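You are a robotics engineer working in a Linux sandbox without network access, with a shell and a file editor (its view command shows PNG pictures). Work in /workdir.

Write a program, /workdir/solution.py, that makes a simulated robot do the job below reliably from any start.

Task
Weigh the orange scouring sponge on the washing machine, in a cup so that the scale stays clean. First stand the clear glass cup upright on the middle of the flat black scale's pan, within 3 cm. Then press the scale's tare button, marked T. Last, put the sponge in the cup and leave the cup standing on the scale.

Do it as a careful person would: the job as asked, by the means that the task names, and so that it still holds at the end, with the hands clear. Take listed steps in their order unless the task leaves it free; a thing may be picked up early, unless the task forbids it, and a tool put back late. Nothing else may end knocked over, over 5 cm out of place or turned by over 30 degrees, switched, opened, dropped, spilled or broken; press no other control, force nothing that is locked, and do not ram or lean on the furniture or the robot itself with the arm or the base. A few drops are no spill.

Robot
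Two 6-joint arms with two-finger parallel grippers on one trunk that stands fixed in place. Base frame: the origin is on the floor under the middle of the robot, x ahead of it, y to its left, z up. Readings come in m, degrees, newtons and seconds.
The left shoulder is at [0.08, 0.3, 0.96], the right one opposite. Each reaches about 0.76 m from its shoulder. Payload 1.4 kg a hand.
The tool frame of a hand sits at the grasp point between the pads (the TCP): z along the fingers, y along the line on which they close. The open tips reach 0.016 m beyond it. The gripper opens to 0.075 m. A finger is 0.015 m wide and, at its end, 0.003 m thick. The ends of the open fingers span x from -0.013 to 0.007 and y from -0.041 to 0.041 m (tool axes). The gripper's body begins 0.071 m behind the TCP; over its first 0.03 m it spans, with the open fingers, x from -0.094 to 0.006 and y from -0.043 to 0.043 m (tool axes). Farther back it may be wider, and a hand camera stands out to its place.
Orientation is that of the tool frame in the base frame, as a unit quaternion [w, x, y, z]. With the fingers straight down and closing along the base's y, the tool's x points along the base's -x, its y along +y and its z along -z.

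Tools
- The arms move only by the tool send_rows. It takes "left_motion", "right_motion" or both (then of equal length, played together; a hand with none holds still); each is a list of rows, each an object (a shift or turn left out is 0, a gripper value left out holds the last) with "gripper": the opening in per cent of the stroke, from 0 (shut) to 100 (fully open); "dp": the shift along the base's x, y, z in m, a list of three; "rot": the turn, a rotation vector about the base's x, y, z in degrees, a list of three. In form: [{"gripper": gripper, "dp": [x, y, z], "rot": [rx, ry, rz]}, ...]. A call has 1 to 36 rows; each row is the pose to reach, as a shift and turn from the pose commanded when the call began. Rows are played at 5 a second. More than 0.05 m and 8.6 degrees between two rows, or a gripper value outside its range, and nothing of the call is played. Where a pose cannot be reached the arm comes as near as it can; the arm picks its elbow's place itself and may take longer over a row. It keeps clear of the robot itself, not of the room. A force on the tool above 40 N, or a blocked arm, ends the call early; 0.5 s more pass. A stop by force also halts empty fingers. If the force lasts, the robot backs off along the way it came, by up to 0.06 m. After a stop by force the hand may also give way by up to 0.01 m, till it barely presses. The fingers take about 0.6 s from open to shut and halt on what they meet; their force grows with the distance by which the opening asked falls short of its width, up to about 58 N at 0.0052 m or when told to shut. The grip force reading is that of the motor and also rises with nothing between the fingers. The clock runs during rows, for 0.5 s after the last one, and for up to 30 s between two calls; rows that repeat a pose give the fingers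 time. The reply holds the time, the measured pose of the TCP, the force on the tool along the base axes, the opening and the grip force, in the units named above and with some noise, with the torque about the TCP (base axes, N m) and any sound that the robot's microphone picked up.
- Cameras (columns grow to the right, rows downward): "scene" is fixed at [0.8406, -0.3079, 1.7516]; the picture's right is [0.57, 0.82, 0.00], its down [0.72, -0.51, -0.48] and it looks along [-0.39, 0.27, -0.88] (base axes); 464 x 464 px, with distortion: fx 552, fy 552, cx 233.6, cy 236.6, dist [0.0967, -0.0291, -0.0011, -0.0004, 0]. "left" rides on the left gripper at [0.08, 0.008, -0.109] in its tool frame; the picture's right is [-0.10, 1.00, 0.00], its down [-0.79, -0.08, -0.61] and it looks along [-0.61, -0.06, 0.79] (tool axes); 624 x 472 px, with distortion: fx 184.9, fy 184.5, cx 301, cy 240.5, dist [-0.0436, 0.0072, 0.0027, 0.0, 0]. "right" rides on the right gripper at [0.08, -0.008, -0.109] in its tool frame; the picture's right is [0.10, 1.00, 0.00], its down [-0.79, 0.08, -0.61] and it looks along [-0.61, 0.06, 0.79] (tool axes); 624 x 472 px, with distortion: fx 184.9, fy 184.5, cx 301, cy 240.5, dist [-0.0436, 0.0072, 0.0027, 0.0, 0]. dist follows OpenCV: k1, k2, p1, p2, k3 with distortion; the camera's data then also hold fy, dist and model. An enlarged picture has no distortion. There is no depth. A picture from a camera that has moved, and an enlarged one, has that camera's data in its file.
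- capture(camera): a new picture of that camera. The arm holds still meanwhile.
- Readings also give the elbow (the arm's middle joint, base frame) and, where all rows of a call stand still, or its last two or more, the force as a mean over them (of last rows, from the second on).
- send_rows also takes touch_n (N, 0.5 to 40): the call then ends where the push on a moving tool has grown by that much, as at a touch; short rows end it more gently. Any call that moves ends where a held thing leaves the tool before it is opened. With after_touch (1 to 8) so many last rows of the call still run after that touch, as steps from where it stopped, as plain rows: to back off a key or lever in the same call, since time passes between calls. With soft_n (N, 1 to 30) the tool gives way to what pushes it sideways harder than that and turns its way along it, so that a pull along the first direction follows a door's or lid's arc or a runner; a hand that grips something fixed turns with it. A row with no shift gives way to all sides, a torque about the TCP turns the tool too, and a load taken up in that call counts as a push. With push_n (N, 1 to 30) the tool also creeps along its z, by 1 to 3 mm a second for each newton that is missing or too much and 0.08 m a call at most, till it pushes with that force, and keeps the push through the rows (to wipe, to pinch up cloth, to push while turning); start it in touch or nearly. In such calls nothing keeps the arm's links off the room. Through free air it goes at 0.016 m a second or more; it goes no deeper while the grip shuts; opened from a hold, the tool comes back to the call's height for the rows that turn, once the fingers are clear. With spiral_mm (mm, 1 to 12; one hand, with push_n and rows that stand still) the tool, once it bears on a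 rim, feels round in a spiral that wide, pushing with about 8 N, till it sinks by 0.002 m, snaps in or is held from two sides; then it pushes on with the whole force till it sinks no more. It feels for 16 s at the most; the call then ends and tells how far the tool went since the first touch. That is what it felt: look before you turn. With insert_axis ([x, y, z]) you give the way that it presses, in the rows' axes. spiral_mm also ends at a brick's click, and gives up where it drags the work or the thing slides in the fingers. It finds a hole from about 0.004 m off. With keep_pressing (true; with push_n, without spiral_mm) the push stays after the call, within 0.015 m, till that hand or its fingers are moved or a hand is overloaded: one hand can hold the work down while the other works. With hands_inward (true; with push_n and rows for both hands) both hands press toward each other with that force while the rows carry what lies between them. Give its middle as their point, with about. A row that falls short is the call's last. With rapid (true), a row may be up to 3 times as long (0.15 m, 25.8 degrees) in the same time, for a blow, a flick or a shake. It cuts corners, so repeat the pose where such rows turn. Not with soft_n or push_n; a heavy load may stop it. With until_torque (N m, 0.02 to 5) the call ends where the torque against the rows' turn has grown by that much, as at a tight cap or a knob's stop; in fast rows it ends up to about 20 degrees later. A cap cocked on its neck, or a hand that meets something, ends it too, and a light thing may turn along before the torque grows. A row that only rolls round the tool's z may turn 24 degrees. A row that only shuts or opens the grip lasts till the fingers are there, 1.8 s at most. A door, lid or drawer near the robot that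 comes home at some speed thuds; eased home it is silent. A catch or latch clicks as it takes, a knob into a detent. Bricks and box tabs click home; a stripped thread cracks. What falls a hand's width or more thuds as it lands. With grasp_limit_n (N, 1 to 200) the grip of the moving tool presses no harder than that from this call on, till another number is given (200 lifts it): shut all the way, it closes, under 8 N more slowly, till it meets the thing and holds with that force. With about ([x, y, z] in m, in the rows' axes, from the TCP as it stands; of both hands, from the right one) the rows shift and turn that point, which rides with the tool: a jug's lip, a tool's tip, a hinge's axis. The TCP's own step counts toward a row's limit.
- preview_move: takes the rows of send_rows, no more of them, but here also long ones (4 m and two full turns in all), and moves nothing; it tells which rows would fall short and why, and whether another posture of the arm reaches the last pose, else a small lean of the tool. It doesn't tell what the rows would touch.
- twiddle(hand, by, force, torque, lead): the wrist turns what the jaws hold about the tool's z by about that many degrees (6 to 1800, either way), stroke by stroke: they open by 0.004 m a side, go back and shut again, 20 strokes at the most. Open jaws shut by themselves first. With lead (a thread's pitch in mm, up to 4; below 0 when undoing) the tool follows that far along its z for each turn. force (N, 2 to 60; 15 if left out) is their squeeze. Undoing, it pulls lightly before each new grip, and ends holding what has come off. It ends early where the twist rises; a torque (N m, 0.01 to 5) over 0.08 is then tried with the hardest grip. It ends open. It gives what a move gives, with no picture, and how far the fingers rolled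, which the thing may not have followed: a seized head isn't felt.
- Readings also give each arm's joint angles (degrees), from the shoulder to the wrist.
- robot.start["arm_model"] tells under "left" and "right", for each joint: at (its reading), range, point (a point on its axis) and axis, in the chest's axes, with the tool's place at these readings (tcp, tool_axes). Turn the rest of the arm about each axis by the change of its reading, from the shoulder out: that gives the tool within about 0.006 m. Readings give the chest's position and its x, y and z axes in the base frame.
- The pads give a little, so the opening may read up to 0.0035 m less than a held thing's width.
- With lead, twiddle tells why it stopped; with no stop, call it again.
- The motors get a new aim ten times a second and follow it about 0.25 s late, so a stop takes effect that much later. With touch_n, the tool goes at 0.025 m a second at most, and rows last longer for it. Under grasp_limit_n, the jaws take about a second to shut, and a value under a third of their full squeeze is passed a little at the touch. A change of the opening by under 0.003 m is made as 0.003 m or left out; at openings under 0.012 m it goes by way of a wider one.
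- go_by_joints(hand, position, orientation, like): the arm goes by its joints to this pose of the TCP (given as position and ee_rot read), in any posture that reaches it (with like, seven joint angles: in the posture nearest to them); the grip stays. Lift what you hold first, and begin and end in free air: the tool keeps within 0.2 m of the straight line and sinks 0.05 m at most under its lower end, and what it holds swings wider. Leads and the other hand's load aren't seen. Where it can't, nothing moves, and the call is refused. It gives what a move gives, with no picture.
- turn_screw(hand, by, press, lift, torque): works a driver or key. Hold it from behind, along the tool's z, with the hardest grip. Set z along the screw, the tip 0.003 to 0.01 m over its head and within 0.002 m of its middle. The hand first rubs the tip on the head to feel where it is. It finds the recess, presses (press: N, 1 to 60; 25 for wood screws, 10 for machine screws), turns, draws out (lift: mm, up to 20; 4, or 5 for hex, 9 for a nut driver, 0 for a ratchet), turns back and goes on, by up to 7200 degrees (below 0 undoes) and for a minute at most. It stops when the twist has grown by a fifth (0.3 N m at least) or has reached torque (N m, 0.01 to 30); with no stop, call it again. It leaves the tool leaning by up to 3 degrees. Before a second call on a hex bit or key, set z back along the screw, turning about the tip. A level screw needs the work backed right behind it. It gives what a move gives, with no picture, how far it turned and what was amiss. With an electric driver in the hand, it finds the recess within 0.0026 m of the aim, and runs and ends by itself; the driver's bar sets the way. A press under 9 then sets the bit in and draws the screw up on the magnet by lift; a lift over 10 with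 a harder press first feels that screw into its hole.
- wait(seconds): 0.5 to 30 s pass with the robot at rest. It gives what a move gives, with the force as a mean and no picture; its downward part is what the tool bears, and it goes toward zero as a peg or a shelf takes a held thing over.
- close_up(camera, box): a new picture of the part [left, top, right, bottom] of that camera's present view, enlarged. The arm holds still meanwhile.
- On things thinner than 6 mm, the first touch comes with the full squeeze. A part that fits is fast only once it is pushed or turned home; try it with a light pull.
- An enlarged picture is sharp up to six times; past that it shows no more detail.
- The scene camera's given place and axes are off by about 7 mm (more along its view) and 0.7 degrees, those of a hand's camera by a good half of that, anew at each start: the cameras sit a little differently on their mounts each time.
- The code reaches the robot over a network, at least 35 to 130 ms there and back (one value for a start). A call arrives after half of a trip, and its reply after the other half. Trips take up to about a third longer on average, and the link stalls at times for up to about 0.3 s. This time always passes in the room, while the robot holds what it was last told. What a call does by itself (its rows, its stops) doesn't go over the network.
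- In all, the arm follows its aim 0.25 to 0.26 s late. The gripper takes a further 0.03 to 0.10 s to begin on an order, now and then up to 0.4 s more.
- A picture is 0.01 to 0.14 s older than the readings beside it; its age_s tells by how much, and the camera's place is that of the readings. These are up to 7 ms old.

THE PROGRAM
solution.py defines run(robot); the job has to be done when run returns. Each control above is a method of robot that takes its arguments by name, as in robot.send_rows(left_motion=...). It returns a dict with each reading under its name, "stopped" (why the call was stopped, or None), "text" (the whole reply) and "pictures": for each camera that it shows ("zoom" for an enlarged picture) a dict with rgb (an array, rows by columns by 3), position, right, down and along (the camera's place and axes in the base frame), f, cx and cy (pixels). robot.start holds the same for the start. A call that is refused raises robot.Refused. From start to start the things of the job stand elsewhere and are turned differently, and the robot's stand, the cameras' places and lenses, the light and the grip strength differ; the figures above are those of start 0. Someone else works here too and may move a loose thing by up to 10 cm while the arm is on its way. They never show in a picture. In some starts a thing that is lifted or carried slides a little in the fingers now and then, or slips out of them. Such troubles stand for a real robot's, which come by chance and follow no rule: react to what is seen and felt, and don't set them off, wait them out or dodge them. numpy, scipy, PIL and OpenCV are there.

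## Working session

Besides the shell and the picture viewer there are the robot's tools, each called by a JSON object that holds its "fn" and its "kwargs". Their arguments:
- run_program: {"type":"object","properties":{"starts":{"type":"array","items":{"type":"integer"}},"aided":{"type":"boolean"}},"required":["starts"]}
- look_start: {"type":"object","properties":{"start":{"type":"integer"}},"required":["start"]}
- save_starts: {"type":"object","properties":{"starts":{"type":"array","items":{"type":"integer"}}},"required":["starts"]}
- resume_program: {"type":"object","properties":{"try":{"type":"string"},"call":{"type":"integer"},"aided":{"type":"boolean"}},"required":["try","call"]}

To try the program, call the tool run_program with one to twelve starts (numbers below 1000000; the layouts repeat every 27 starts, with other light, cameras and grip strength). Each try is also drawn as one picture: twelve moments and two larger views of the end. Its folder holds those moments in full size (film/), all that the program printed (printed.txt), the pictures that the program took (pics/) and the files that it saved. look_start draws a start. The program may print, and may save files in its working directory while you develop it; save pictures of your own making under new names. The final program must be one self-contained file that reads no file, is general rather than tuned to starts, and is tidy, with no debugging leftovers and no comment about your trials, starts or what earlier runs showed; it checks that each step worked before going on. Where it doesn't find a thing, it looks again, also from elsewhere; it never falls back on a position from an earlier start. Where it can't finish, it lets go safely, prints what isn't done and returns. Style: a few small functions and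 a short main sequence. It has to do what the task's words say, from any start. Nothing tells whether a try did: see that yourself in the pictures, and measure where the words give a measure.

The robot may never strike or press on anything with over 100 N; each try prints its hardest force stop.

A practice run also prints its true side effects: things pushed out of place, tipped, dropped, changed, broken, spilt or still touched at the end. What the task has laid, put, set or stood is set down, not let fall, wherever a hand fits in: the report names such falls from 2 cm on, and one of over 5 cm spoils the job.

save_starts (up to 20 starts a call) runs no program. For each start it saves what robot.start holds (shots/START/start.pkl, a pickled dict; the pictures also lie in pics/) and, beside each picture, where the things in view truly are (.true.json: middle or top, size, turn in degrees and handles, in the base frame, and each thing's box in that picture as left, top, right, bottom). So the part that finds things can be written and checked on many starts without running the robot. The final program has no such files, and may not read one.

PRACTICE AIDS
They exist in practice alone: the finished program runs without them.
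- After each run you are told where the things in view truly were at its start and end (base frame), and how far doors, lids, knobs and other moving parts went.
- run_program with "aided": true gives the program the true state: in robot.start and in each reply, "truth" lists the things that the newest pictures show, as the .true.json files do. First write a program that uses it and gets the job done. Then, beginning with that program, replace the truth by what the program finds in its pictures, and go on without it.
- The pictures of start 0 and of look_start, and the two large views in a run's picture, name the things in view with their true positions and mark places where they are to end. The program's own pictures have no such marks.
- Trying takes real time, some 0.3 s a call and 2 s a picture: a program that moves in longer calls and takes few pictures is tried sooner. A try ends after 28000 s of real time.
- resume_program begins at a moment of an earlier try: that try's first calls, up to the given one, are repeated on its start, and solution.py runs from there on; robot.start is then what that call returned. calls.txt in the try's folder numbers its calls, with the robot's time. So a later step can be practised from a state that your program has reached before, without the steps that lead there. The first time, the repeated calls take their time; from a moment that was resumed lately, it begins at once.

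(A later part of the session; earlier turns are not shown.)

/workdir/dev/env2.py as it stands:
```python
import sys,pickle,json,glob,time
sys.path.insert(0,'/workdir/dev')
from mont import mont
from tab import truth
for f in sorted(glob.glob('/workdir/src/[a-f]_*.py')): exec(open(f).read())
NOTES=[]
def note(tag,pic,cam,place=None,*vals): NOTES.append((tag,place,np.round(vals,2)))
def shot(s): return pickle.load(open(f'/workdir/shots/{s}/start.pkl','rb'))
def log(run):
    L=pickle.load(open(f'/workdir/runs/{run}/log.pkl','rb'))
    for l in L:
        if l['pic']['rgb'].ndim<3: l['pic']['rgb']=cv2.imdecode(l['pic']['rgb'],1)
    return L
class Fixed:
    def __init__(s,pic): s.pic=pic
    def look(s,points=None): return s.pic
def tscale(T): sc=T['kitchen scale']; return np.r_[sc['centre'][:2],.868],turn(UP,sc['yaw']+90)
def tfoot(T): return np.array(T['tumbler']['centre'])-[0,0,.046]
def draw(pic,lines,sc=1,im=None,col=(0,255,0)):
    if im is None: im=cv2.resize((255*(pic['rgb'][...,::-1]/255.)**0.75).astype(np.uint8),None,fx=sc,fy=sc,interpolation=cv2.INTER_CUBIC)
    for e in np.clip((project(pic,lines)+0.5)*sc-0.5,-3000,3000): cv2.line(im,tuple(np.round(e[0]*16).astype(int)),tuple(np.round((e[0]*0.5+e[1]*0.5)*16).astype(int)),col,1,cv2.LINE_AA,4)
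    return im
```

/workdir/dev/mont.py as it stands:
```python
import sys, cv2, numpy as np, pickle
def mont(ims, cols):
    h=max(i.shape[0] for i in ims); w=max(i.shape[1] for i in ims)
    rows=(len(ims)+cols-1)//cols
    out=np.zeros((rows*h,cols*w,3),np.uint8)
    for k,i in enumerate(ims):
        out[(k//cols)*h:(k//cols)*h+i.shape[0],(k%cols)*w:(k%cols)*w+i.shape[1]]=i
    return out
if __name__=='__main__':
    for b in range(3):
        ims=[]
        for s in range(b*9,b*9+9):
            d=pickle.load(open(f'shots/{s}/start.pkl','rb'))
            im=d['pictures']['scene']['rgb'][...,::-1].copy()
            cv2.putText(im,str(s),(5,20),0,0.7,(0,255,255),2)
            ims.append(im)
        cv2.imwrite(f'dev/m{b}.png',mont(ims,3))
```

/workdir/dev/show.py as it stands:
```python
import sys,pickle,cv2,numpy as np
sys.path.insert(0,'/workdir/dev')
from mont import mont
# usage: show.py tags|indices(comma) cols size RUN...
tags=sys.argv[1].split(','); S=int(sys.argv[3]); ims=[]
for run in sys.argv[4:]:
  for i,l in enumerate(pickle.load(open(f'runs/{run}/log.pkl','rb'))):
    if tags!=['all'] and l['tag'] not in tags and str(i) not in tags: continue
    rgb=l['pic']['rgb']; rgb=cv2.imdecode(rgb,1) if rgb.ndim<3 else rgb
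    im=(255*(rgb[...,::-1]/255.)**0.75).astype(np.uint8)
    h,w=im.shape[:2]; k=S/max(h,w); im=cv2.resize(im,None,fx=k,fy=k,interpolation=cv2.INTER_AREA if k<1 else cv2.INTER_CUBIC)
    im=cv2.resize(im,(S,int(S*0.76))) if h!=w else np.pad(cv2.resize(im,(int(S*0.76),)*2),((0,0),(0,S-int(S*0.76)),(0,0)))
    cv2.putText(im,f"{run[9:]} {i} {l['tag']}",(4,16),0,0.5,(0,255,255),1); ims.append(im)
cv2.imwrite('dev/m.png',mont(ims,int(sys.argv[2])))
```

{"fn": "run_program", "kwargs": {"starts": [16,20,18,1], "aided": true}}

```text
start 16: the program ran to its end; ended at 198 s after 134 calls; force stops 0; side effects: none; picture: runs/019_start16/film.png
truly, at the start (base frame, m): tumbler middle [0.591, 0.476, 0.896], turned -40.0 degrees; kitchen scale pan top [0.528, 0.32, 0.868], turned -90.0 degrees; kitchen scale tare button middle [0.424, 0.265, 0.869], slid to -0.0 (shut 0.0, open 0.002); scouring sponge middle [0.534, 0.173, 0.884]; tumbler top [0.591, 0.476, 0.862], turned -40.0 degrees; kitchen scale middle [0.51, 0.32, 0.859], turned -90.0 degrees; washing machine programme dial middle [0.349, 0.305, 0.768], turned to 0.0 degrees (shut 0.0, open 300.0); soap basket middle [0.535, 0.172, 0.88], turned -78.0 degrees; detergent drawer middle [0.407, 0.503, 0.767], slid to -0.0 (shut 0.0, open 0.13); washing machine start button middle [0.353, 0.055, 0.776], slid to -0.0 (shut 0.0, open 0.004); hand soap bottle middle [0.58, 0.072, 0.922], turned -90.0 degrees; hand soap pump middle [0.58, 0.054, 1.025], slid to -0.0 (shut 0.0, open 0.013); washing powder box middle [0.667, 0.078, 0.956], turned -90.0 degrees; washing machine door middle [0.346, 0.304, 0.455], turned to -0.0 degrees (shut 0.0, open 92.0); rag box middle [0.815, 0.165, 0.951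], turned -90.0 degrees
truly, at the end (base frame, m): tumbler middle [0.526, 0.316, 0.914], turned -61.0 degrees; kitchen scale pan top [0.528, 0.32, 0.868], turned -90.0 degrees; kitchen scale tare button middle [0.424, 0.265, 0.869], slid to -0.0 (shut 0.0, open 0.002); scouring sponge middle [0.526, 0.317, 0.92]; tumbler top [0.526, 0.316, 0.88], turned -61.0 degrees; washing machine programme dial middle [0.349, 0.305, 0.768], turned to 0.0 degrees (shut 0.0, open 300.0); kitchen scale middle [0.51, 0.32, 0.859], turned -90.0 degrees; soap basket middle [0.535, 0.172, 0.88], turned -78.0 degrees; detergent drawer middle [0.407, 0.503, 0.767], slid to -0.0 (shut 0.0, open 0.13); washing machine start button middle [0.353, 0.055, 0.776], slid to -0.0 (shut 0.0, open 0.004); hand soap bottle middle [0.58, 0.072, 0.922], turned -90.0 degrees; hand soap pump middle [0.58, 0.054, 1.025], slid to -0.0 (shut 0.0, open 0.013)
truly, parts that move: kitchen scale tare button slides from 0 (shut) to 2 (open) mm: -0 at the start, -0 to 2 on the way, -0 at the end; washing machine programme dial turns from 0 (shut) to 300 (open) degrees: 0 at the start, 0 to 0 on the way, 0 at the end; detergent drawer slides from 0 (shut) to 130 (open) mm: -0 at the start, -0 to -0 on the way, -0 at the end; washing machine start button slides from 0 (shut) to 4 (open) mm: -0 at the start, -0 to -0 on the way, -0 at the end; hand soap pump slides from 0 (shut) to 13 (open) mm: -0 at the start, -0 to -0 on the way, -0 at the end; washing machine door turns from 0 (shut) to 92 (open) degrees: -0 at the start, -0 to -0 on the way, -0 at the end
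Done: the sponge is in the glass on the tared scale.

start 20: the program ran to its end; ended at 320 s after 208 calls; force stops 0; side effects: none; picture: runs/019_start20/film.png
truly, at the start (base frame, m): tumbler middle [0.687, 0.018, 0.896], turned 176.0 degrees; kitchen scale pan top [0.6, -0.147, 0.868], turned -135.0 degrees; kitchen scale tare button middle [0.487, -0.112, 0.869], slid to -0.0 (shut 0.0, open 0.002); scouring sponge middle [0.5, -0.255, 0.884]; tumbler top [0.687, 0.018, 0.862], turned 176.0 degrees; hand soap bottle middle [0.461, -0.359, 0.922], turned -135.0 degrees; soap basket middle [0.5, -0.257, 0.88], turned -123.0 degrees; hand soap pump middle [0.448, -0.372, 1.025], slid to -0.0 (shut 0.0, open 0.013); washing powder box middle [0.527, -0.416, 0.956], turned -135.0 degrees; kitchen scale middle [0.587, -0.134, 0.859], turned -135.0 degrees; washing machine programme dial middle [0.463, -0.031, 0.768], turned to 0.0 degrees (shut 0.0, open 300.0); rag box middle [0.693, -0.46, 0.951], turned -135.0 degrees; detergent drawer middle [0.644, 0.068, 0.767], slid to -0.0 (shut 0.0, open 0.13)
truly, at the end (base frame, m): tumbler middle [0.596, -0.155, 0.914], turned 64.0 degrees; kitchen scale pan top [0.593, -0.153, 0.868], turned -138.0 degrees; kitchen scale tare button middle [0.483, -0.112, 0.869], slid to -0.0 (shut 0.0, open 0.002); scouring sponge middle [0.596, -0.154, 0.915]; tumbler top [0.596, -0.155, 0.88], turned 64.0 degrees; hand soap pump middle [0.448, -0.372, 1.025], slid to -0.0 (shut 0.0, open 0.013); hand soap bottle middle [0.461, -0.359, 0.922], turned -135.0 degrees; washing machine start button middle [0.288, -0.211, 0.776], slid to -0.0 (shut 0.0, open 0.004); soap basket middle [0.498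, -0.258, 0.88], turned -124.0 degrees; washing powder box middle [0.527, -0.416, 0.956], turned -135.0 degrees; kitchen scale middle [0.581, -0.139, 0.859], turned -138.0 degrees; washing machine programme dial middle [0.463, -0.031, 0.768], turned to 0.0 degrees (shut 0.0, open 300.0)
truly, parts that move: kitchen scale tare button slides from 0 (shut) to 2 (open) mm: -0 at the start, -0 to 2 on the way, -0 at the end; hand soap pump slides from 0 (shut) to 13 (open) mm: -0 at the start, -0 to -0 on the way, -0 at the end; washing machine programme dial turns from 0 (shut) to 300 (open) degrees: 0 at the start, 0 to 0 on the way, 0 at the end; detergent drawer slides from 0 (shut) to 130 (open) mm: -0 at the start, -0 to -0 on the way, -0 at the end; washing machine door turns from 0 (shut) to 92 (open) degrees: -0 at the start, -0 to -0 on the way, -0 at the end; washing machine start button slides from 0 (shut) to 4 (open) mm: -0 at the start, -0 to -0 on the way, -0 at the end
Done: the sponge is in the glass on the tared scale.

start 18: the program ran to its end; ended at 193 s after 131 calls; force stops 0; side effects: none; picture: runs/019_start18/film.png
truly, at the start (base frame, m): tumbler middle [0.793, -0.047, 0.896], turned -177.0 degrees; kitchen scale pan top [0.6, -0.147, 0.868], turned -135.0 degrees; kitchen scale tare button middle [0.487, -0.112, 0.869], slid to -0.0 (shut 0.0, open 0.002); scouring sponge middle [0.5, -0.255, 0.884]; tumbler top [0.793, -0.047, 0.862], turned -177.0 degrees; washing machine start button middle [0.288, -0.211, 0.776], slid to -0.0 (shut 0.0, open 0.004); hand soap bottle middle [0.461, -0.359, 0.922], turned -135.0 degrees; soap basket middle [0.5, -0.257, 0.88], turned -123.0 degrees; hand soap pump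 middle [0.448, -0.372, 1.025], slid to -0.0 (shut 0.0, open 0.013); washing powder box middle [0.527, -0.416, 0.956], turned -135.0 degrees; kitchen scale middle [0.587, -0.134, 0.859], turned -135.0 degrees; washing machine programme dial middle [0.463, -0.031, 0.768], turned to 0.0 degrees (shut 0.0, open 300.0); rag box middle [0.693, -0.46, 0.951], turned -135.0 degrees; detergent drawer middle [0.644, 0.068, 0.767], slid to -0.0 (shut 0.0, open 0.13)
truly, at the end (base frame, m): tumbler middle [0.808, -0.119, 0.896], turned 173.0 degrees; kitchen scale pan top [0.6, -0.147, 0.868], turned -135.0 degrees; kitchen scale tare button middle [0.487, -0.112, 0.869], slid to -0.0 (shut 0.0, open 0.002); scouring sponge middle [0.5, -0.255, 0.884]; tumbler top [0.808, -0.119, 0.862], turned 173.0 degrees; hand soap pump middle [0.448, -0.372, 1.025], slid to -0.0 (shut 0.0, open 0.013); hand soap bottle middle [0.461, -0.359, 0.922], turned -135.0 degrees; washing machine start button middle [0.288, -0.211, 0.776], slid to -0.0 (shut 0.0, open 0.004); soap basket middle [0.5, -0.257, 0.88], turned -123.0 degrees; washing powder box middle [0.527, -0.416, 0.956], turned -135.0 degrees; kitchen scale middle [0.587, -0.134, 0.859], turned -135.0 degrees; washing machine programme dial middle [0.463, -0.031, 0.768], turned to 0.0 degrees (shut 0.0, open 300.0)
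truly, parts that move: kitchen scale tare button slides from 0 (shut) to 2 (open) mm: -0 at the start, -0 to -0 on the way, -0 at the end; washing machine start button slides from 0 (shut) to 4 (open) mm: -0 at the start, -0 to -0 on the way, -0 at the end; hand soap pump slides from 0 (shut) to 13 (open) mm: -0 at the start, -0 to -0 on the way, -0 at the end; washing machine programme dial turns from 0 (shut) to 300 (open) degrees: 0 at the start, 0 to 0 on the way, 0 at the end; detergent drawer slides from 0 (shut) to 130 (open) mm: -0 at the start, -0 to -0 on the way, -0 at the end
Not done: the glass does not stand on the middle of the pan

start 1: the program ran to its end; ended at 251 s after 157 calls; force stops 0; side effects: none; picture: runs/019_start1/film.png
truly, at the start (base frame, m): tumbler middle [0.722, 0.351, 0.896], turned 111.0 degrees; kitchen scale pan top [0.678, 0.17, 0.868], turned -90.0 degrees; kitchen scale tare button middle [0.574, 0.115, 0.869], slid to -0.0 (shut 0.0, open 0.002); scouring sponge middle [0.684, 0.023, 0.884]; tumbler top [0.722, 0.351, 0.862], turned 111.0 degrees; detergent drawer middle [0.557, 0.353, 0.767], slid to -0.0 (shut 0.0, open 0.13); washing machine programme dial middle [0.499, 0.155, 0.768], turned to 0.0 degrees (shut 0.0, open 300.0); washing machine start button middle [0.503, -0.095, 0.776], slid to -0.0 (shut 0.0, open 0.004); kitchen scale middle [0.66, 0.17, 0.859], turned -90.0 degrees; soap basket middle [0.685, 0.022, 0.88], turned -78.0 degrees; hand soap bottle middle [0.73, -0.078, 0.922], turned -90.0 degrees; hand soap pump middle [0.73, -0.096, 1.025], slid to -0.0 (shut 0.0, open 0.013)
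truly, at the end (base frame, m): tumbler middle [0.67, 0.168, 0.914], turned 96.0 degrees; kitchen scale tare button middle [0.574, 0.115, 0.869], slid to -0.0 (shut 0.0, open 0.002); scouring sponge middle [0.684, 0.023, 0.884]; tumbler top [0.67, 0.168, 0.88], turned 96.0 degrees; washing machine programme dial middle [0.499, 0.155, 0.768], turned to 0.0 degrees (shut 0.0, open 300.0); detergent drawer middle [0.557, 0.353, 0.767], slid to -0.0 (shut 0.0, open 0.13)
truly, parts that move: kitchen scale tare button slides from 0 (shut) to 2 (open) mm: -0 at the start, -0 to 2 on the way, -0 at the end; detergent drawer slides from 0 (shut) to 130 (open) mm: -0 at the start, -0 to -0 on the way, -0 at the end; washing machine programme dial turns from 0 (shut) to 300 (open) degrees: 0 at the start, 0 to 0 on the way, 0 at the end; washing machine start button slides from 0 (shut) to 4 (open) mm: -0 at the start, -0 to -0 on the way, -0 at the end; hand soap pump slides from 0 (shut) to 13 (open) mm: -0 at the start, -0 to -0 on the way, -0 at the end; washing machine door turns from 0 (shut) to 92 (open) degrees: -0 at the start, -0 to -0 on the way, -0 at the end
Not done: the sponge is not down in the glass
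```

```bash
cd /workdir; for s in 16 18 1; do echo "== $s"; cat runs/019_start$s/notes.txt; done
```

```text
== 16
scale S 0.5 0.8 at 511,309,868
mount H 0.9 -2.35 2.11 1.21
locate H 0.96 1.33 10.14 -6.85 0.51 3.76 -1.87
cups S 0.51 0.38 0.38
cup S 0.63 at 593,454,856 err 2,-22,6 tilt 0
locate H 0.29 -3.96 -2.9 -2.22 -0.03 -0.36 0.32
cup H 0.73 at 589,463,852 err -2,-13,2 tilt 0
cup H 0.71 at 587,466,853 err -4,-10,3 tilt 0
rim H 33.0 off 0,1,-3 w 5 g 23.7 F [6. 1. 3.]
lift H off -6,-2,-13 w 5 g 22.9 F [ 8.  2. -1.]
down H off 0,-1,2 w 5 g 22.2 F [-4. -2. -2.]
locate H 0.32 -0.36 -4.11 -2.0 -0.24 -0.09 0.07
cup H 0.75 at 580,453,851 err 0,-15,1 tilt 0
cup H 0.7 at 572,458,854 err -8,-10,4 tilt 0
rim H 30.0 off 0,0,-1 w 5 g 24.4 F [3. 1. 0.]
lift H off -4,-2,-5 w 5 g 24.0 F [ 6.  2. -1.]
carry H off 1,2,3 w 5 g 23.4 F [-6.  1. -5.]
cup H 0.59 at 529,306,889 err -1,-9,3 tilt 4
down H off -2,0,2 w 5 g 24.4 F [-2. -2.  0.]
locate H 0.8 -0.93 -0.04 0.85 0.2 -0.11 -0.04
cup H 0.65 at 530,306,870 err 0,-12,2 tilt 0
locate H 0.88 0.58 2.08 -0.63 0.27 -0.14 -0.0
   ! 88.6 None click w 1
press H 30.0 off -2,0,-1 w 1 g 0.1 F [-1.  0.  4.]
locate H 0.75 -1.68 -1.4 0.34 -0.38 -0.05 -0.01
cup H 0.65 at 530,306,871 err 0,-12,3 tilt 0
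fill H 0.0 0.0 | sp -5,-145,-76 top -46 cup 530,318,914 0
sponge S 1.2 1.0 at 534,165,912 err 0,-8,-4
sponge H 1.85 1.0 at 541,165,911 err 7,-8,-5
sponge H 2.05 0.94 at 540,162,915 err 6,-11,-1
sdown H 23.0 20.0 off -1,1,-2 w 55 g 0.1 F [-2.  1. -0.] | sp-tcp 18,1,17 bk 535,172,880 -78.0
sgrip H off -1,0,-2 w 20 g 9.3 F [-1.  0.  0.]
slift H | sp-tcp 16,3,21 bk 535,172,880 -78.0
cup H 0.4 at 534,310,862 err 4,-8,-6 tilt 0
held H 23.0 68.0 off 1,-1,-2 w 20 g 9.1 F [1. 0. 0.] | sp -10,-1,75 top 120 cup 530,318,914 0
held H off 1,-1,5 w 20 g 9.5 F [-3.  0. -2.] | sp -11,3,68 top 113 cup 530,318,914 0
into H off 4,1,3 w 20 g 9.8 F [ 1. -0. -4.] | sp -7,1,19 top 64 cup 530,318,914 0
locate H 0.73 0.79 -1.3 -0.18 0.18 0.08 -0.14
cup H 0.59 at 530,308,871 err 0,-10,3 tilt 0
fill H 0.27 0.14 | sp 1,-1,12 top 57 cup 530,318,914 0
poke H 26.0 off -1,0,-2 w 16 g 0.1 F [2. 0. 2.] | sp 1,-1,12 top 57 cup 530,318,914 0
poke H 26.0 off 4,0,5 w 16 g 0.0 F [-1.  0.  1.] | sp 1,-1,7 top 53 cup 530,318,914 0
poke H 26.0 off 0,0,-1 w 16 g 0.1 F [7. 0. 5.] | sp 1,-1,12 top 56 cup 530,318,914 0
poke H 26.0 off -4,0,1 w 16 g 0.0 F [-8. -0. -3.] | sp 3,-1,10 top 54 cup 530,318,914 0
poke H 26.0 off 1,0,14 w 16 g 0.1 F [ 5. -0.  8.] | sp 3,-1,-17 top 23 cup 562,319,914 0
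locate H 0.67 -0.79 0.74 0.02 -0.2 -0.06 0.09
cup H 0.21 at 553,310,870 err -9,-9,2 tilt 0
cups H 0.54 0.38 0.27
cup H 0.58 at 563,309,870 err 1,-10,2 tilt 0
fill H 0.34 0.0 | sp 0,0,-37 top -1 cup 562,319,914 0
locate H 0.38 0.35 1.8 -0.01 -0.01 -0.15 0.09
cup H 0.65 at 567,309,867 err 5,-10,-1 tilt 0
cup H 0.59 at 561,310,873 err -1,-9,5 tilt 0
rim H 25.0 off 1,1,1 w 5 g 24.4 F [ 4. -0.  2.]
lift H off -2,-1,-3 w 5 g 24.2 F [ 8. -1.  1.]
carry H off -1,-1,1 w 5 g 24.3 F [-3.  0. -3.]
cup H 0.55 at 527,305,885 err 1,-9,3 tilt 3
down H off -3,-1,2 w 5 g 24.7 F [-3. -0.  0.]
locate H 0.87 0.5 -0.41 0.01 0.1 0.05 -0.02
cup H 0.66 at 525,307,872 err -1,-9,4 tilt 0
== 18
scale S 0.56 0.81 at 594,-137,868
mount H 0.99 -5.9 4.71 3.29
locate H 0.79 -3.51 0.69 -7.42 -0.5 3.41 0.82
cups S 0.55 0.33 0.33
cup S 0.68 at 799,-46,841 err 6,1,-9 tilt 0
locate H 0.53 0.7 0.68 -4.46 -0.99 -0.12 -0.07
cup H 0.62 at 802,-46,855 err 9,1,5 tilt 0
cup H 0.43 at 799,-52,855 err 6,-5,5 tilt 0
cup H 0.43 at 804,-51,855 err 11,-4,5 tilt 0
drag H 76.0 off -10,-4,5 w 75 g 0.0 F [1. 0. 0.]
drag2 H 76.0 off -10,-3,2 w 74 g 6.4 F [-5. -2.  1.]
locate H 0.48 -8.17 -1.0 5.4 0.12 -0.5 -0.1
cup H 0.59 at 778,-55,855 err 1,-3,5 tilt 0
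cup H 0.47 at 796,-51,847 err 19,1,-3 tilt 0
locate H 0.51 5.03 0.41 -1.78 -0.03 0.2 0.11
cup H 0.62 at 778,-54,856 err 1,-2,6 tilt 0
cup H 0.48 at 793,-54,848 err 16,-2,-2 tilt 0
cup H 0.45 at 802,-53,851 err 25,-1,1 tilt 0
locate H 0.49 -0.71 -0.91 -0.35 -0.05 0.05 -0.13
cup H 0.62 at 786,-51,853 err 9,1,3 tilt 0
cup H 0.48 at 794,-55,848 err 17,-3,-2 tilt 0
cup H 0.49 at 806,-48,852 err 29,4,2 tilt 0
locate H 0.5 0.45 0.9 0.18 0.02 0.01 0.06
cup H 0.62 at 785,-51,853 err 8,1,3 tilt 0
cup H 0.51 at 792,-53,847 err 15,-1,-3 tilt 0
cup H 0.48 at 807,-52,852 err 30,0,2 tilt 0
locate H 0.51 0.45 -1.22 0.01 0.01 -0.01 -0.09
cup H 0.61 at 785,-51,853 err 8,1,3 tilt 0
cup H 0.49 at 792,-54,848 err 15,-2,-2 tilt 0
cup H 0.46 at 807,-50,852 err 30,2,2 tilt 0
locate H 0.51 0.8 1.02 -0.64 -0.1 0.01 0.02
cup H 0.62 at 778,-54,855 err 1,-2,5 tilt 0
cup H 0.46 at 785,-56,852 err 8,-4,2 tilt 0
cup H 0.42 at 793,-56,850 err 16,-4,0 tilt 0
drag H 70.0 off 0,0,-2 w 75 g 0.0 F [-4. -1.  1.]
drag2 H 70.0 off -1,0,-2 w 73 g 11.7 F [-5. -1.  1.]
locate H 0.56 2.84 0.27 -0.83 0.14 0.15 0.18
cup H 0.69 at 729,-74,854 err 5,-2,4 tilt 0
cup H 0.54 at 734,-74,849 err 10,-2,-1 tilt 0
cup H 0.43 at 751,-70,854 err 27,2,4 tilt 0
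locate H 0.55 -0.38 0.91 -0.2 -0.02 0.02 0.07
cup H 0.66 at 729,-74,854 err 5,-2,4 tilt 0
cup H 0.66 at 730,-76,856 err 6,-4,6 tilt 0
rim H 67.0 off 2,2,-3 w 13 g 22.0 F [6. 3. 0.]
lift H off -9,-3,-12 w 8 g 21.3 F [ 1.  0. -3.]
down H off 1,-1,2 w 8 g 21.2 F [0. 0. 1.]
locate H 0.55 1.15 -0.34 -0.39 -0.02 0.05 -0.06
cup H 0.65 at 726,-81,855 err 2,-3,5 tilt 0
cup H 0.2 at 726,-81,858 err -82,38,8 tilt 0
== 1
scale S 0.55 0.83 at 657,175,868
mount H 0.78 -4.25 -3.73 7.52
locate H 0.83 -6.87 6.94 -6.69 1.46 5.56 -1.28
cups S 0.49 0.39 0.36
cup S 0.69 at 720,361,845 err -2,10,-5 tilt 0
locate H 0.35 2.29 -13.58 -6.5 -0.95 -0.37 0.03
cup H 0.67 at 716,346,850 err -6,-5,0 tilt 0
cup H 0.69 at 717,352,848 err -5,1,-2 tilt 0
rim H 55.0 off -1,0,-3 w 6 g 53.8 F [9. 2. 2.]
lift H off -7,-2,-4 w 6 g 53.3 F [-2. -0. -2.]
carry H off 0,0,-6 w 6 g 52.5 F [-0.  0. -4.]
cup H 0.53 at 674,171,878 err -1,6,1 tilt 4
down H off -4,-2,-4 w 6 g 52.2 F [ 2. -2.  0.]
locate H 0.51 4.46 -0.1 -5.7 -0.04 -0.27 0.01
cup H 0.62 at 666,171,868 err -3,3,0 tilt 0
locate H 0.8 3.17 -0.46 2.99 0.75 0.04 -0.51
   ! 63.5 None click w 0
press H 35.0 off 1,0,-1 w 0 g 0.0 F [-3.  1.  2.]
locate H 0.51 -6.98 1.56 -0.58 -0.64 -0.3 0.7
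cup H 0.61 at 664,173,870 err -5,5,2 tilt 0
fill H 0.0 0.0 | sp 44,-139,-76 top -46 cup 669,168,914 0
sponge S 1.11 0.93 at 682,28,914 err -2,5,-2
sponge H 1.7 0.84 at 686,30,915 err 2,7,-1
sponge H 1.15 0.53 at 691,17,916 err 7,-6,0
locate H 0.54 0.99 -0.1 -0.61 -0.15 -0.06 -0.02
cup H 0.62 at 665,173,871 err -4,5,3 tilt 0
fill H 0.0 0.0 | sp 44,-139,-76 top -46 cup 669,168,914 0
sponge H 1.76 0.84 at 684,32,917 err 0,9,1
sponge H 0.88 0.61 at 695,10,916 err 11,-13,0
locate H 0.52 1.16 -0.91 -0.3 0.16 0.22 -0.04
cup H 0.62 at 664,174,870 err -5,6,2 tilt 0
fill H 0.0 0.0 | sp 44,-139,-76 top -46 cup 669,168,914 0
sponge H 1.78 0.84 at 684,32,917 err 0,9,1
sponge H 0.55 0.49 at 718,-10,916 err 34,-33,0
locate H 0.52 -1.34 -0.07 0.76 -0.06 -0.12 -0.0
cup H 0.61 at 664,171,871 err -5,3,3 tilt 0
fill H 0.0 0.0 | sp 44,-139,-76 top -46 cup 669,168,914 0
sponge H 1.7 0.84 at 685,32,915 err 1,9,-1
sponge H 0.52 0.53 at 694,11,916 err 10,-12,0
locate H 0.52 1.29 0.27 -0.17 0.18 0.14 0.03
cup H 0.62 at 665,173,870 err -4,5,2 tilt 0
fill H 0.0 0.0 | sp 44,-139,-76 top -46 cup 669,168,914 0
sponge H 1.74 0.86 at 683,33,918 err -1,10,2
sponge H 1.09 0.49 at 692,13,916 err 8,-10,0
locate H 0.5 -2.48 1.07 0.67 -0.14 -0.15 0.12
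cup H 0.59 at 665,173,870 err -4,5,2 tilt 0
fill H 0.0 0.0 | sp 44,-139,-76 top -46 cup 669,168,914 0
sponge H 1.72 0.84 at 687,31,915 err 3,8,-1
sponge H 1.16 0.79 at 690,22,917 err 6,-1,1
sdown H 68.0 20.0 off 2,1,11 w 55 g 0.1 F [-4.  1.  0.] | sp-tcp 45,-7,20 bk 685,22,880 -78.0
sgrip H off 3,-1,7 w 18 g 1.1 F [ 6. -2. -0.]
slift H | sp-tcp 104,8,60 bk 685,22,880 -78.0
cup H 0.15 at 665,183,861 err -5,15,-7 tilt 0
held H 68.0 80.0 off 1,-1,2 w 18 g 0.2 F [-5. -0. -2.] | sp 43,-139,-76 top -46 cup 670,168,914 0
held H off 0,1,-2 w 18 g 0.1 F [-4. -0. -2.] | sp 43,-139,-76 top -46 cup 670,168,914 0
into H off -1,-1,-2 w 18 g 0.0 F [-0. -0. -2.] | sp 43,-139,-76 top -46 cup 670,168,914 0
locate H 0.55 2.81 -3.49 -1.11 0.02 0.19 -0.35
cup H 0.62 at 667,174,870 err -3,6,2 tilt 0
fill H 0.0 0.0 | sp 44,-139,-76 top -46 cup 670,168,914 0
sponge H 1.7 0.84 at 686,35,916 err 2,12,0
sponge H 1.05 0.5 at 712,-1,916 err 28,-24,0
locate H 0.5 -2.68 2.89 1.33 0.03 -0.2 0.3
cup H 0.61 at 665,174,871 err -5,6,3 tilt 0
fill H 0.0 0.0 | sp 43,-139,-76 top -46 cup 670,168,914 0
sponge H 1.68 0.84 at 686,30,915 err 2,7,-1
sponge H 1.1 0.51 at 692,21,916 err 8,-2,0
```

```bash
cd /workdir && cat runs/019_start20/notes.txt; cat dev/ov.py
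```

```text
scale S 0.48 0.8 at 601,-139,868
mount H 1.0 -0.72 -1.13 1.0
locate H 0.85 -12.62 3.69 -2.47 2.21 1.55 1.03
cups S 0.56 0.39 0.26
cup S 0.65 at 707,20,840 err 20,2,-10 tilt 0
locate H 0.41 -0.01 -1.24 1.0 -0.81 -0.43 0.87
cup H 0.64 at 698,12,854 err 11,-6,4 tilt 0
cup H 0.56 at 702,7,852 err 15,-11,2 tilt 0
rim H 63.0 off 0,0,1 w 8 g 22.1 F [-6. -3.  0.]
lift H off -8,-3,-22 w 6 g 21.6 F [ 9.  3. -3.]
down H off 1,-1,4 w 6 g 21.6 F [-11.  -4.  -1.]
locate H 0.46 -0.4 -0.7 0.64 -0.85 -0.34 0.93
cup H 0.66 at 697,4,853 err 12,-6,3 tilt 0
cup H 0.2 at 714,-17,860 err -20,51,10 tilt 0
locate H 0.45 0.78 -0.53 0.23 -0.08 0.08 -0.05
cup H 0.1 at 714,22,853 err -20,90,3 tilt 0
cups H 0.47 0.38 0.21
cup H 0.62 at 745,-73,853 err 11,-5,3 tilt 0
cup H 0.54 at 749,-75,852 err 15,-7,2 tilt 0
rim H 67.0 off 0,0,5 w 6 g 23.8 F [-4. -2.  0.]
lift H off -7,-3,-14 w 6 g 23.9 F [ 5.  1. -2.]
down H off 3,0,5 w 6 g 23.1 F [12.  3.  3.]
locate H 0.48 -0.7 1.83 -1.05 -0.2 -0.33 -0.15
cup H 0.64 at 744,-81,853 err 13,-7,3 tilt 0
cup H 0.55 at 744,-84,852 err 13,-10,2 tilt 0
rim H 65.0 off 0,1,2 w 8 g 24.3 F [7. 1. 1.]
lift H off -11,-3,-24 w 7 g 48.3 F [-9. -2. -5.]
down H off 1,1,2 w 7 g 47.8 F [-2. -1. -0.]
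locate H 0.48 -0.85 -0.5 0.25 -0.04 -0.01 -0.34
cup H 0.63 at 734,-87,852 err 15,-2,2 tilt 0
cup H 0.62 at 734,-94,852 err 15,-9,2 tilt 0
rim H 61.0 off 0,1,-3 w 9 g 28.2 F [ 1. -0.  0.]
lift H off -10,-3,-12 w 7 g 43.9 F [-3. -0. -4.]
down H off -1,1,6 w 7 g 43.6 F [-8. -1. -1.]
locate H 0.47 -1.72 -1.42 0.25 0.0 -0.03 -1.02
cup H 0.61 at 730,-95,851 err 18,0,1 tilt 0
cup H 0.57 at 728,-102,852 err 16,-7,2 tilt 0
rim H 59.0 off 2,3,6 w 6 g 23.6 F [-7. -1. -1.]
   ! 156.0 stopped in row 4 (right hand): the held thing left the tool; the comma None w 0
lift H off 1,-2,17 w 0 g 44.9 F [1. 1. 0.]
locate H 0.46 -1.42 -2.18 -0.31 -0.03 -0.01 -0.97
cup H 0.61 at 727,-94,853 err 15,4,3 tilt 0
cup H 0.61 at 728,-103,853 err 16,-5,3 tilt 0
rim H 58.0 off 0,1,5 w 5 g 23.8 F [-7. -1.  0.]
lift H off -7,-2,1 w 5 g 23.7 F [-3.  0. -1.]
carry H off 1,0,0 w 4 g 20.8 F [-0.  1. -3.]
cup H 0.47 at 622,-155,872 err 17,-4,3 tilt 3
down H off 2,-4,3 w 4 g 21.0 F [-4. -1. -1.]
locate H 0.66 -2.78 0.37 0.25 0.67 0.42 -1.2
cup H 0.63 at 623,-153,870 err 20,0,2 tilt 0
locate H 0.78 1.65 3.16 1.38 0.27 0.5 -0.04
   ! 209.9 None click w 0
press H 30.0 off -2,-1,-2 w 0 g 12.2 F [ 1. -1.  2.]
locate H 0.61 -1.07 -4.83 -0.98 -0.38 -0.62 -0.05
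cup H 0.65 at 624,-153,869 err 21,0,1 tilt 0
fill H 0.0 0.0 | sp -129,-72,-76 top -46 cup 603,-153,914 0
sponge S 1.85 1.0 at 512,-257,907 err 14,0,-9
sponge H 1.95 0.99 at 522,-250,911 err 24,7,-5
sponge H 2.05 0.98 at 519,-254,912 err 21,3,-4
sdown H 10.0 -20.0 off -1,0,-1 w 55 g 0.1 F [-3. -1. -2.] | sp-tcp 20,10,18 bk 498,-258,880 -124.0
sgrip H off -1,1,-1 w 20 g 9.7 F [1. 1. 0.]
slift H | sp-tcp 20,11,18 bk 498,-258,880 -124.0
cup H 0.56 at 625,-152,868 err 22,1,0 tilt 0
held H 10.0 55.0 off -1,-1,2 w 20 g 10.0 F [-8. -3. -5.] | sp -6,-2,70 top 116 cup 603,-153,914 0
held H off -1,-1,-2 w 20 g 9.3 F [4. 0. 1.] | sp -6,-2,50 top 96 cup 603,-153,914 0
into H off 4,-1,5 w 20 g 10.1 F [1. 0. 1.] | sp 0,-1,11 top 57 cup 603,-153,914 0
locate H 0.54 -0.54 1.14 -0.28 -0.11 -0.07 -0.01
cup H 0.58 at 622,-152,871 err 19,1,3 tilt 0
fill H 0.2 0.13 | sp 3,-1,12 top 58 cup 603,-153,914 0
poke H 40.0 off -1,0,0 w 16 g 0.2 F [-3. -1. -2.] | sp 3,-1,12 top 58 cup 603,-153,914 0
poke H 40.0 off 2,1,5 w 16 g 0.0 F [-7. -2. -0.] | sp 3,-1,10 top 56 cup 603,-153,914 0
poke H 40.0 off 0,0,0 w 16 g 0.0 F [4. 1. 2.] | sp 3,0,12 top 58 cup 603,-153,914 0
poke H 40.0 off 1,0,2 w 16 g 0.2 F [4. 1. 3.] | sp 5,0,9 top 53 cup 603,-153,914 0
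poke H 40.0 off 1,0,10 w 16 g 0.1 F [-4. -1.  0.] | sp 3,1,-24 top 13 cup 629,-146,914 0
locate H 0.59 -0.06 -0.82 -0.38 0.1 0.2 -0.06
cup H 0.53 at 644,-145,872 err 14,1,4 tilt 0
fill H 0.32 0.0 | sp 0,0,-34 top 1 cup 630,-146,914 0
locate H 0.47 0.87 -0.49 0.42 -0.33 -0.17 0.06
cup H 0.65 at 649,-145,870 err 19,1,2 tilt 0
cup H 0.64 at 647,-148,870 err 17,-2,2 tilt 0
rim H 40.0 off 0,1,-1 w 5 g 23.2 F [-1. -0.  1.]
lift H off -1,-1,-2 w 5 g 22.8 F [-9. -1. -4.]
carry H off 0,0,-3 w 5 g 24.0 F [-0.  0. -3.]
cup H 0.45 at 614,-155,878 err 18,2,1 tilt 4
down H off -3,-2,1 w 5 g 23.7 F [-1. -1.  1.]
locate H 0.62 -0.65 0.8 0.1 0.58 0.18 -0.07
cup H 0.65 at 616,-153,869 err 20,2,1 tilt 0
exec(open('/workdir/dev/env2.py').read())
# usage: ov.py cols size RUN:idx,idx ...   (overlays of the fits)
S=int(sys.argv[2]); ims=[]
for a in sys.argv[3:]:
    run,idx=a.split(':'); L=log(run)
    for i,l in enumerate(L):
        if str(i) not in idx.split(',') and l['tag'] not in idx.split(','): continue
        pic=l['pic']; im=draw(pic,np.zeros((0,2,3)))
        if l['tag']=='cup': draw(pic,l['place']+cup_strokes(l['place'],pic['position']),im=im)
        if l['tag']=='sponge':
            A=turn(UP,l['truth']['soap basket']['yaw']+90); draw(pic,placed((l['place'],A),np.concatenate([rectangle(*p,.003) for p in (FOAM,PAD)])),im=im)
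        h,w=im.shape[:2]; im=cv2.resize(im,(S,int(S*.76)),interpolation=cv2.INTER_AREA) if h!=w else np.pad(cv2.resize(im,(int(S*0.76),)*2,interpolation=cv2.INTER_AREA),((0,0),(0,S-int(S*0.76)),(0,0)))
        cv2.putText(im,f"{run[9:]} {i} {l['tag']} {np.round(l['vals'][:1],2)}",(4,16),0,0.5,(0,255,255),1); ims.append(im)
cv2.imwrite('/workdir/dev/m.png',mont(ims,int(sys.argv[1])))
```

```bash
cd /workdir && python3 dev/show.py sponge,sdown,slift 4 380 019_start1
```

```text
(no output)
```

View /workdir/dev/m.png

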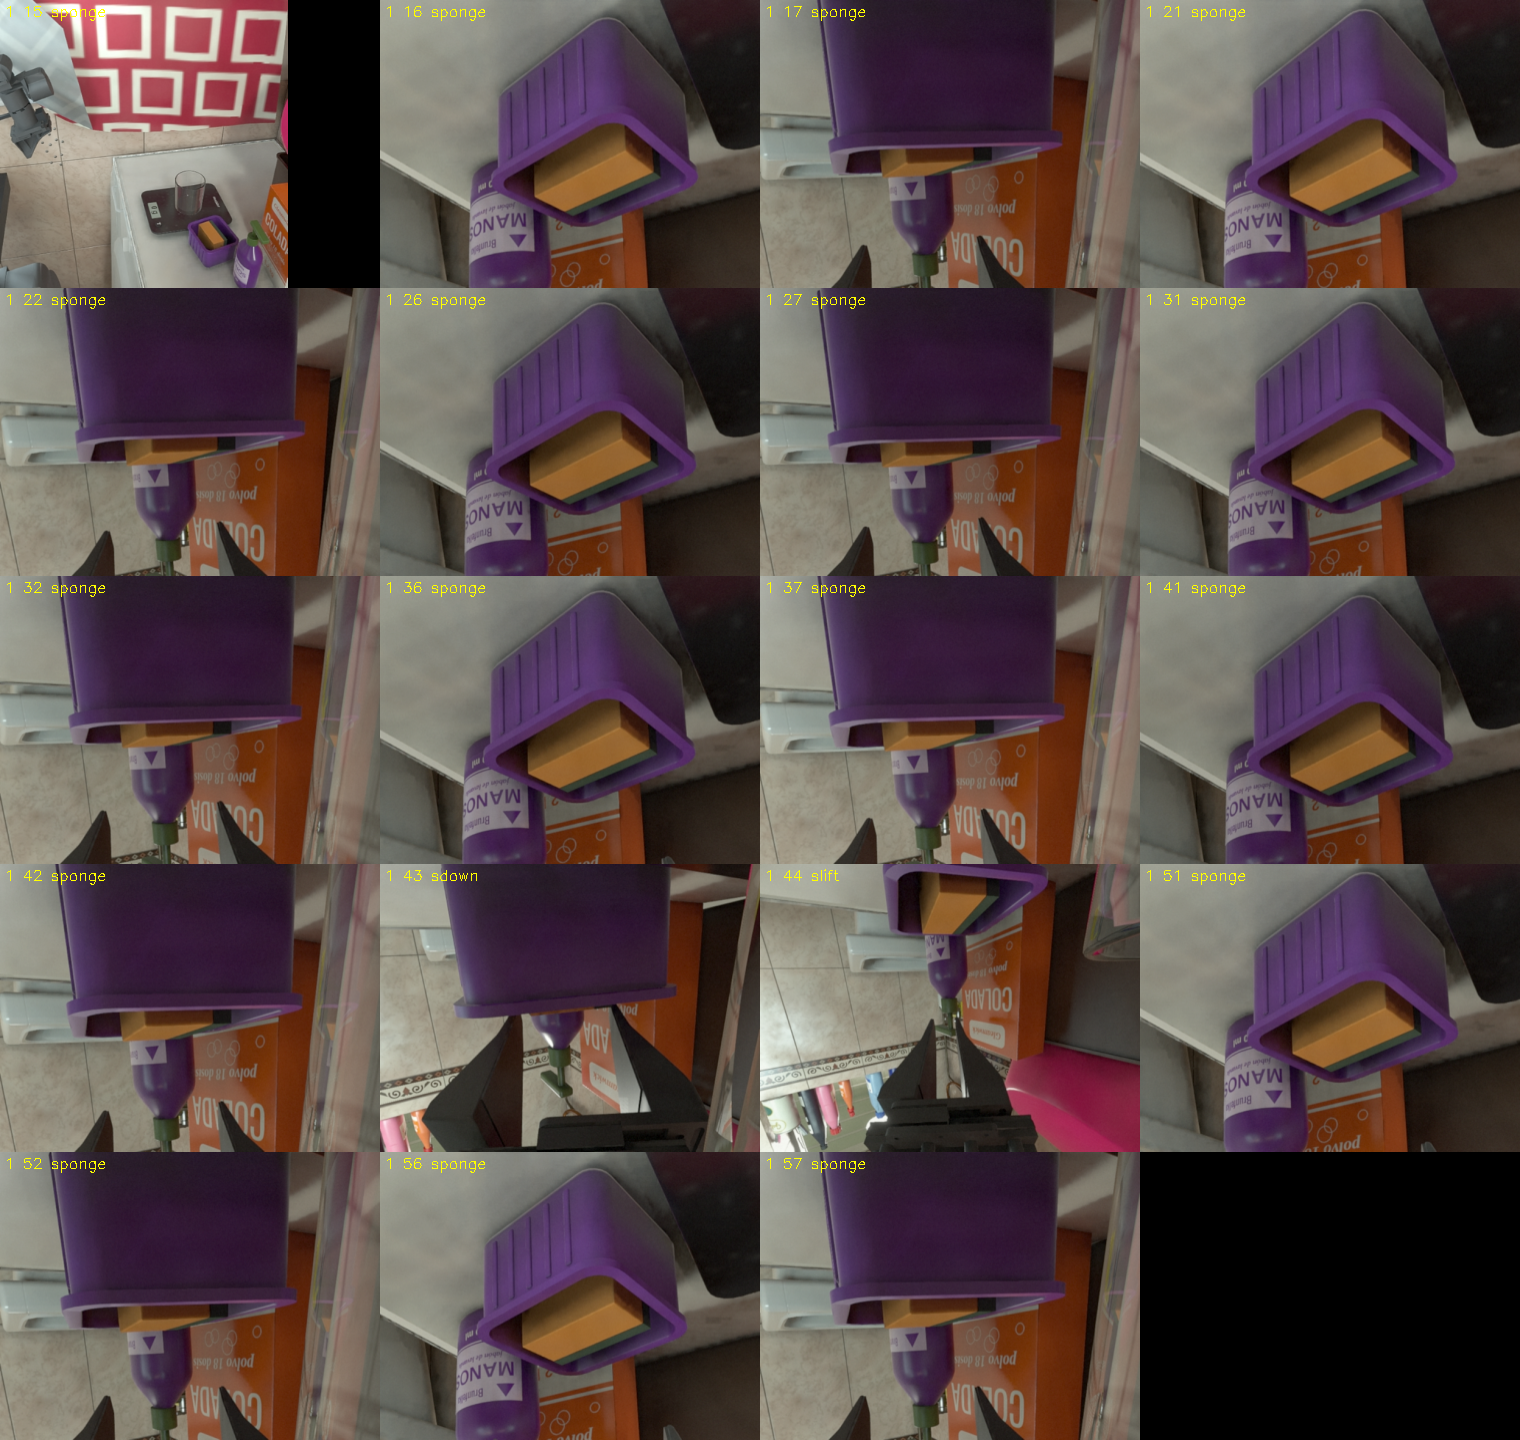

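```bash
cd /workdir && ls runs/019_start16; sed -n 10,26p runs/019_start16/calls.txt | cut -c1-420
```

```text
calls.txt
film
film.png
log.pkl
notes.txt
pics
printed.txt
solution.py
10 10.6 s close_up
11 14.2 s send_rows
12 14.2 s capture
13 15.6 s close_up
14 17.2 s send_rows
15 19.0 s send_rows
16 20.5 s send_rows
17 20.5 s close_up
18 23.2 s send_rows
19 26.2 s send_rows
20 28.1 s send_rows
21 29.6 s send_rows
22 31.2 s send_rows
23 32.6 s send_rows
24 35.0 s send_rows
25 36.3 s send_rows
26 38.4 s send_rows
```

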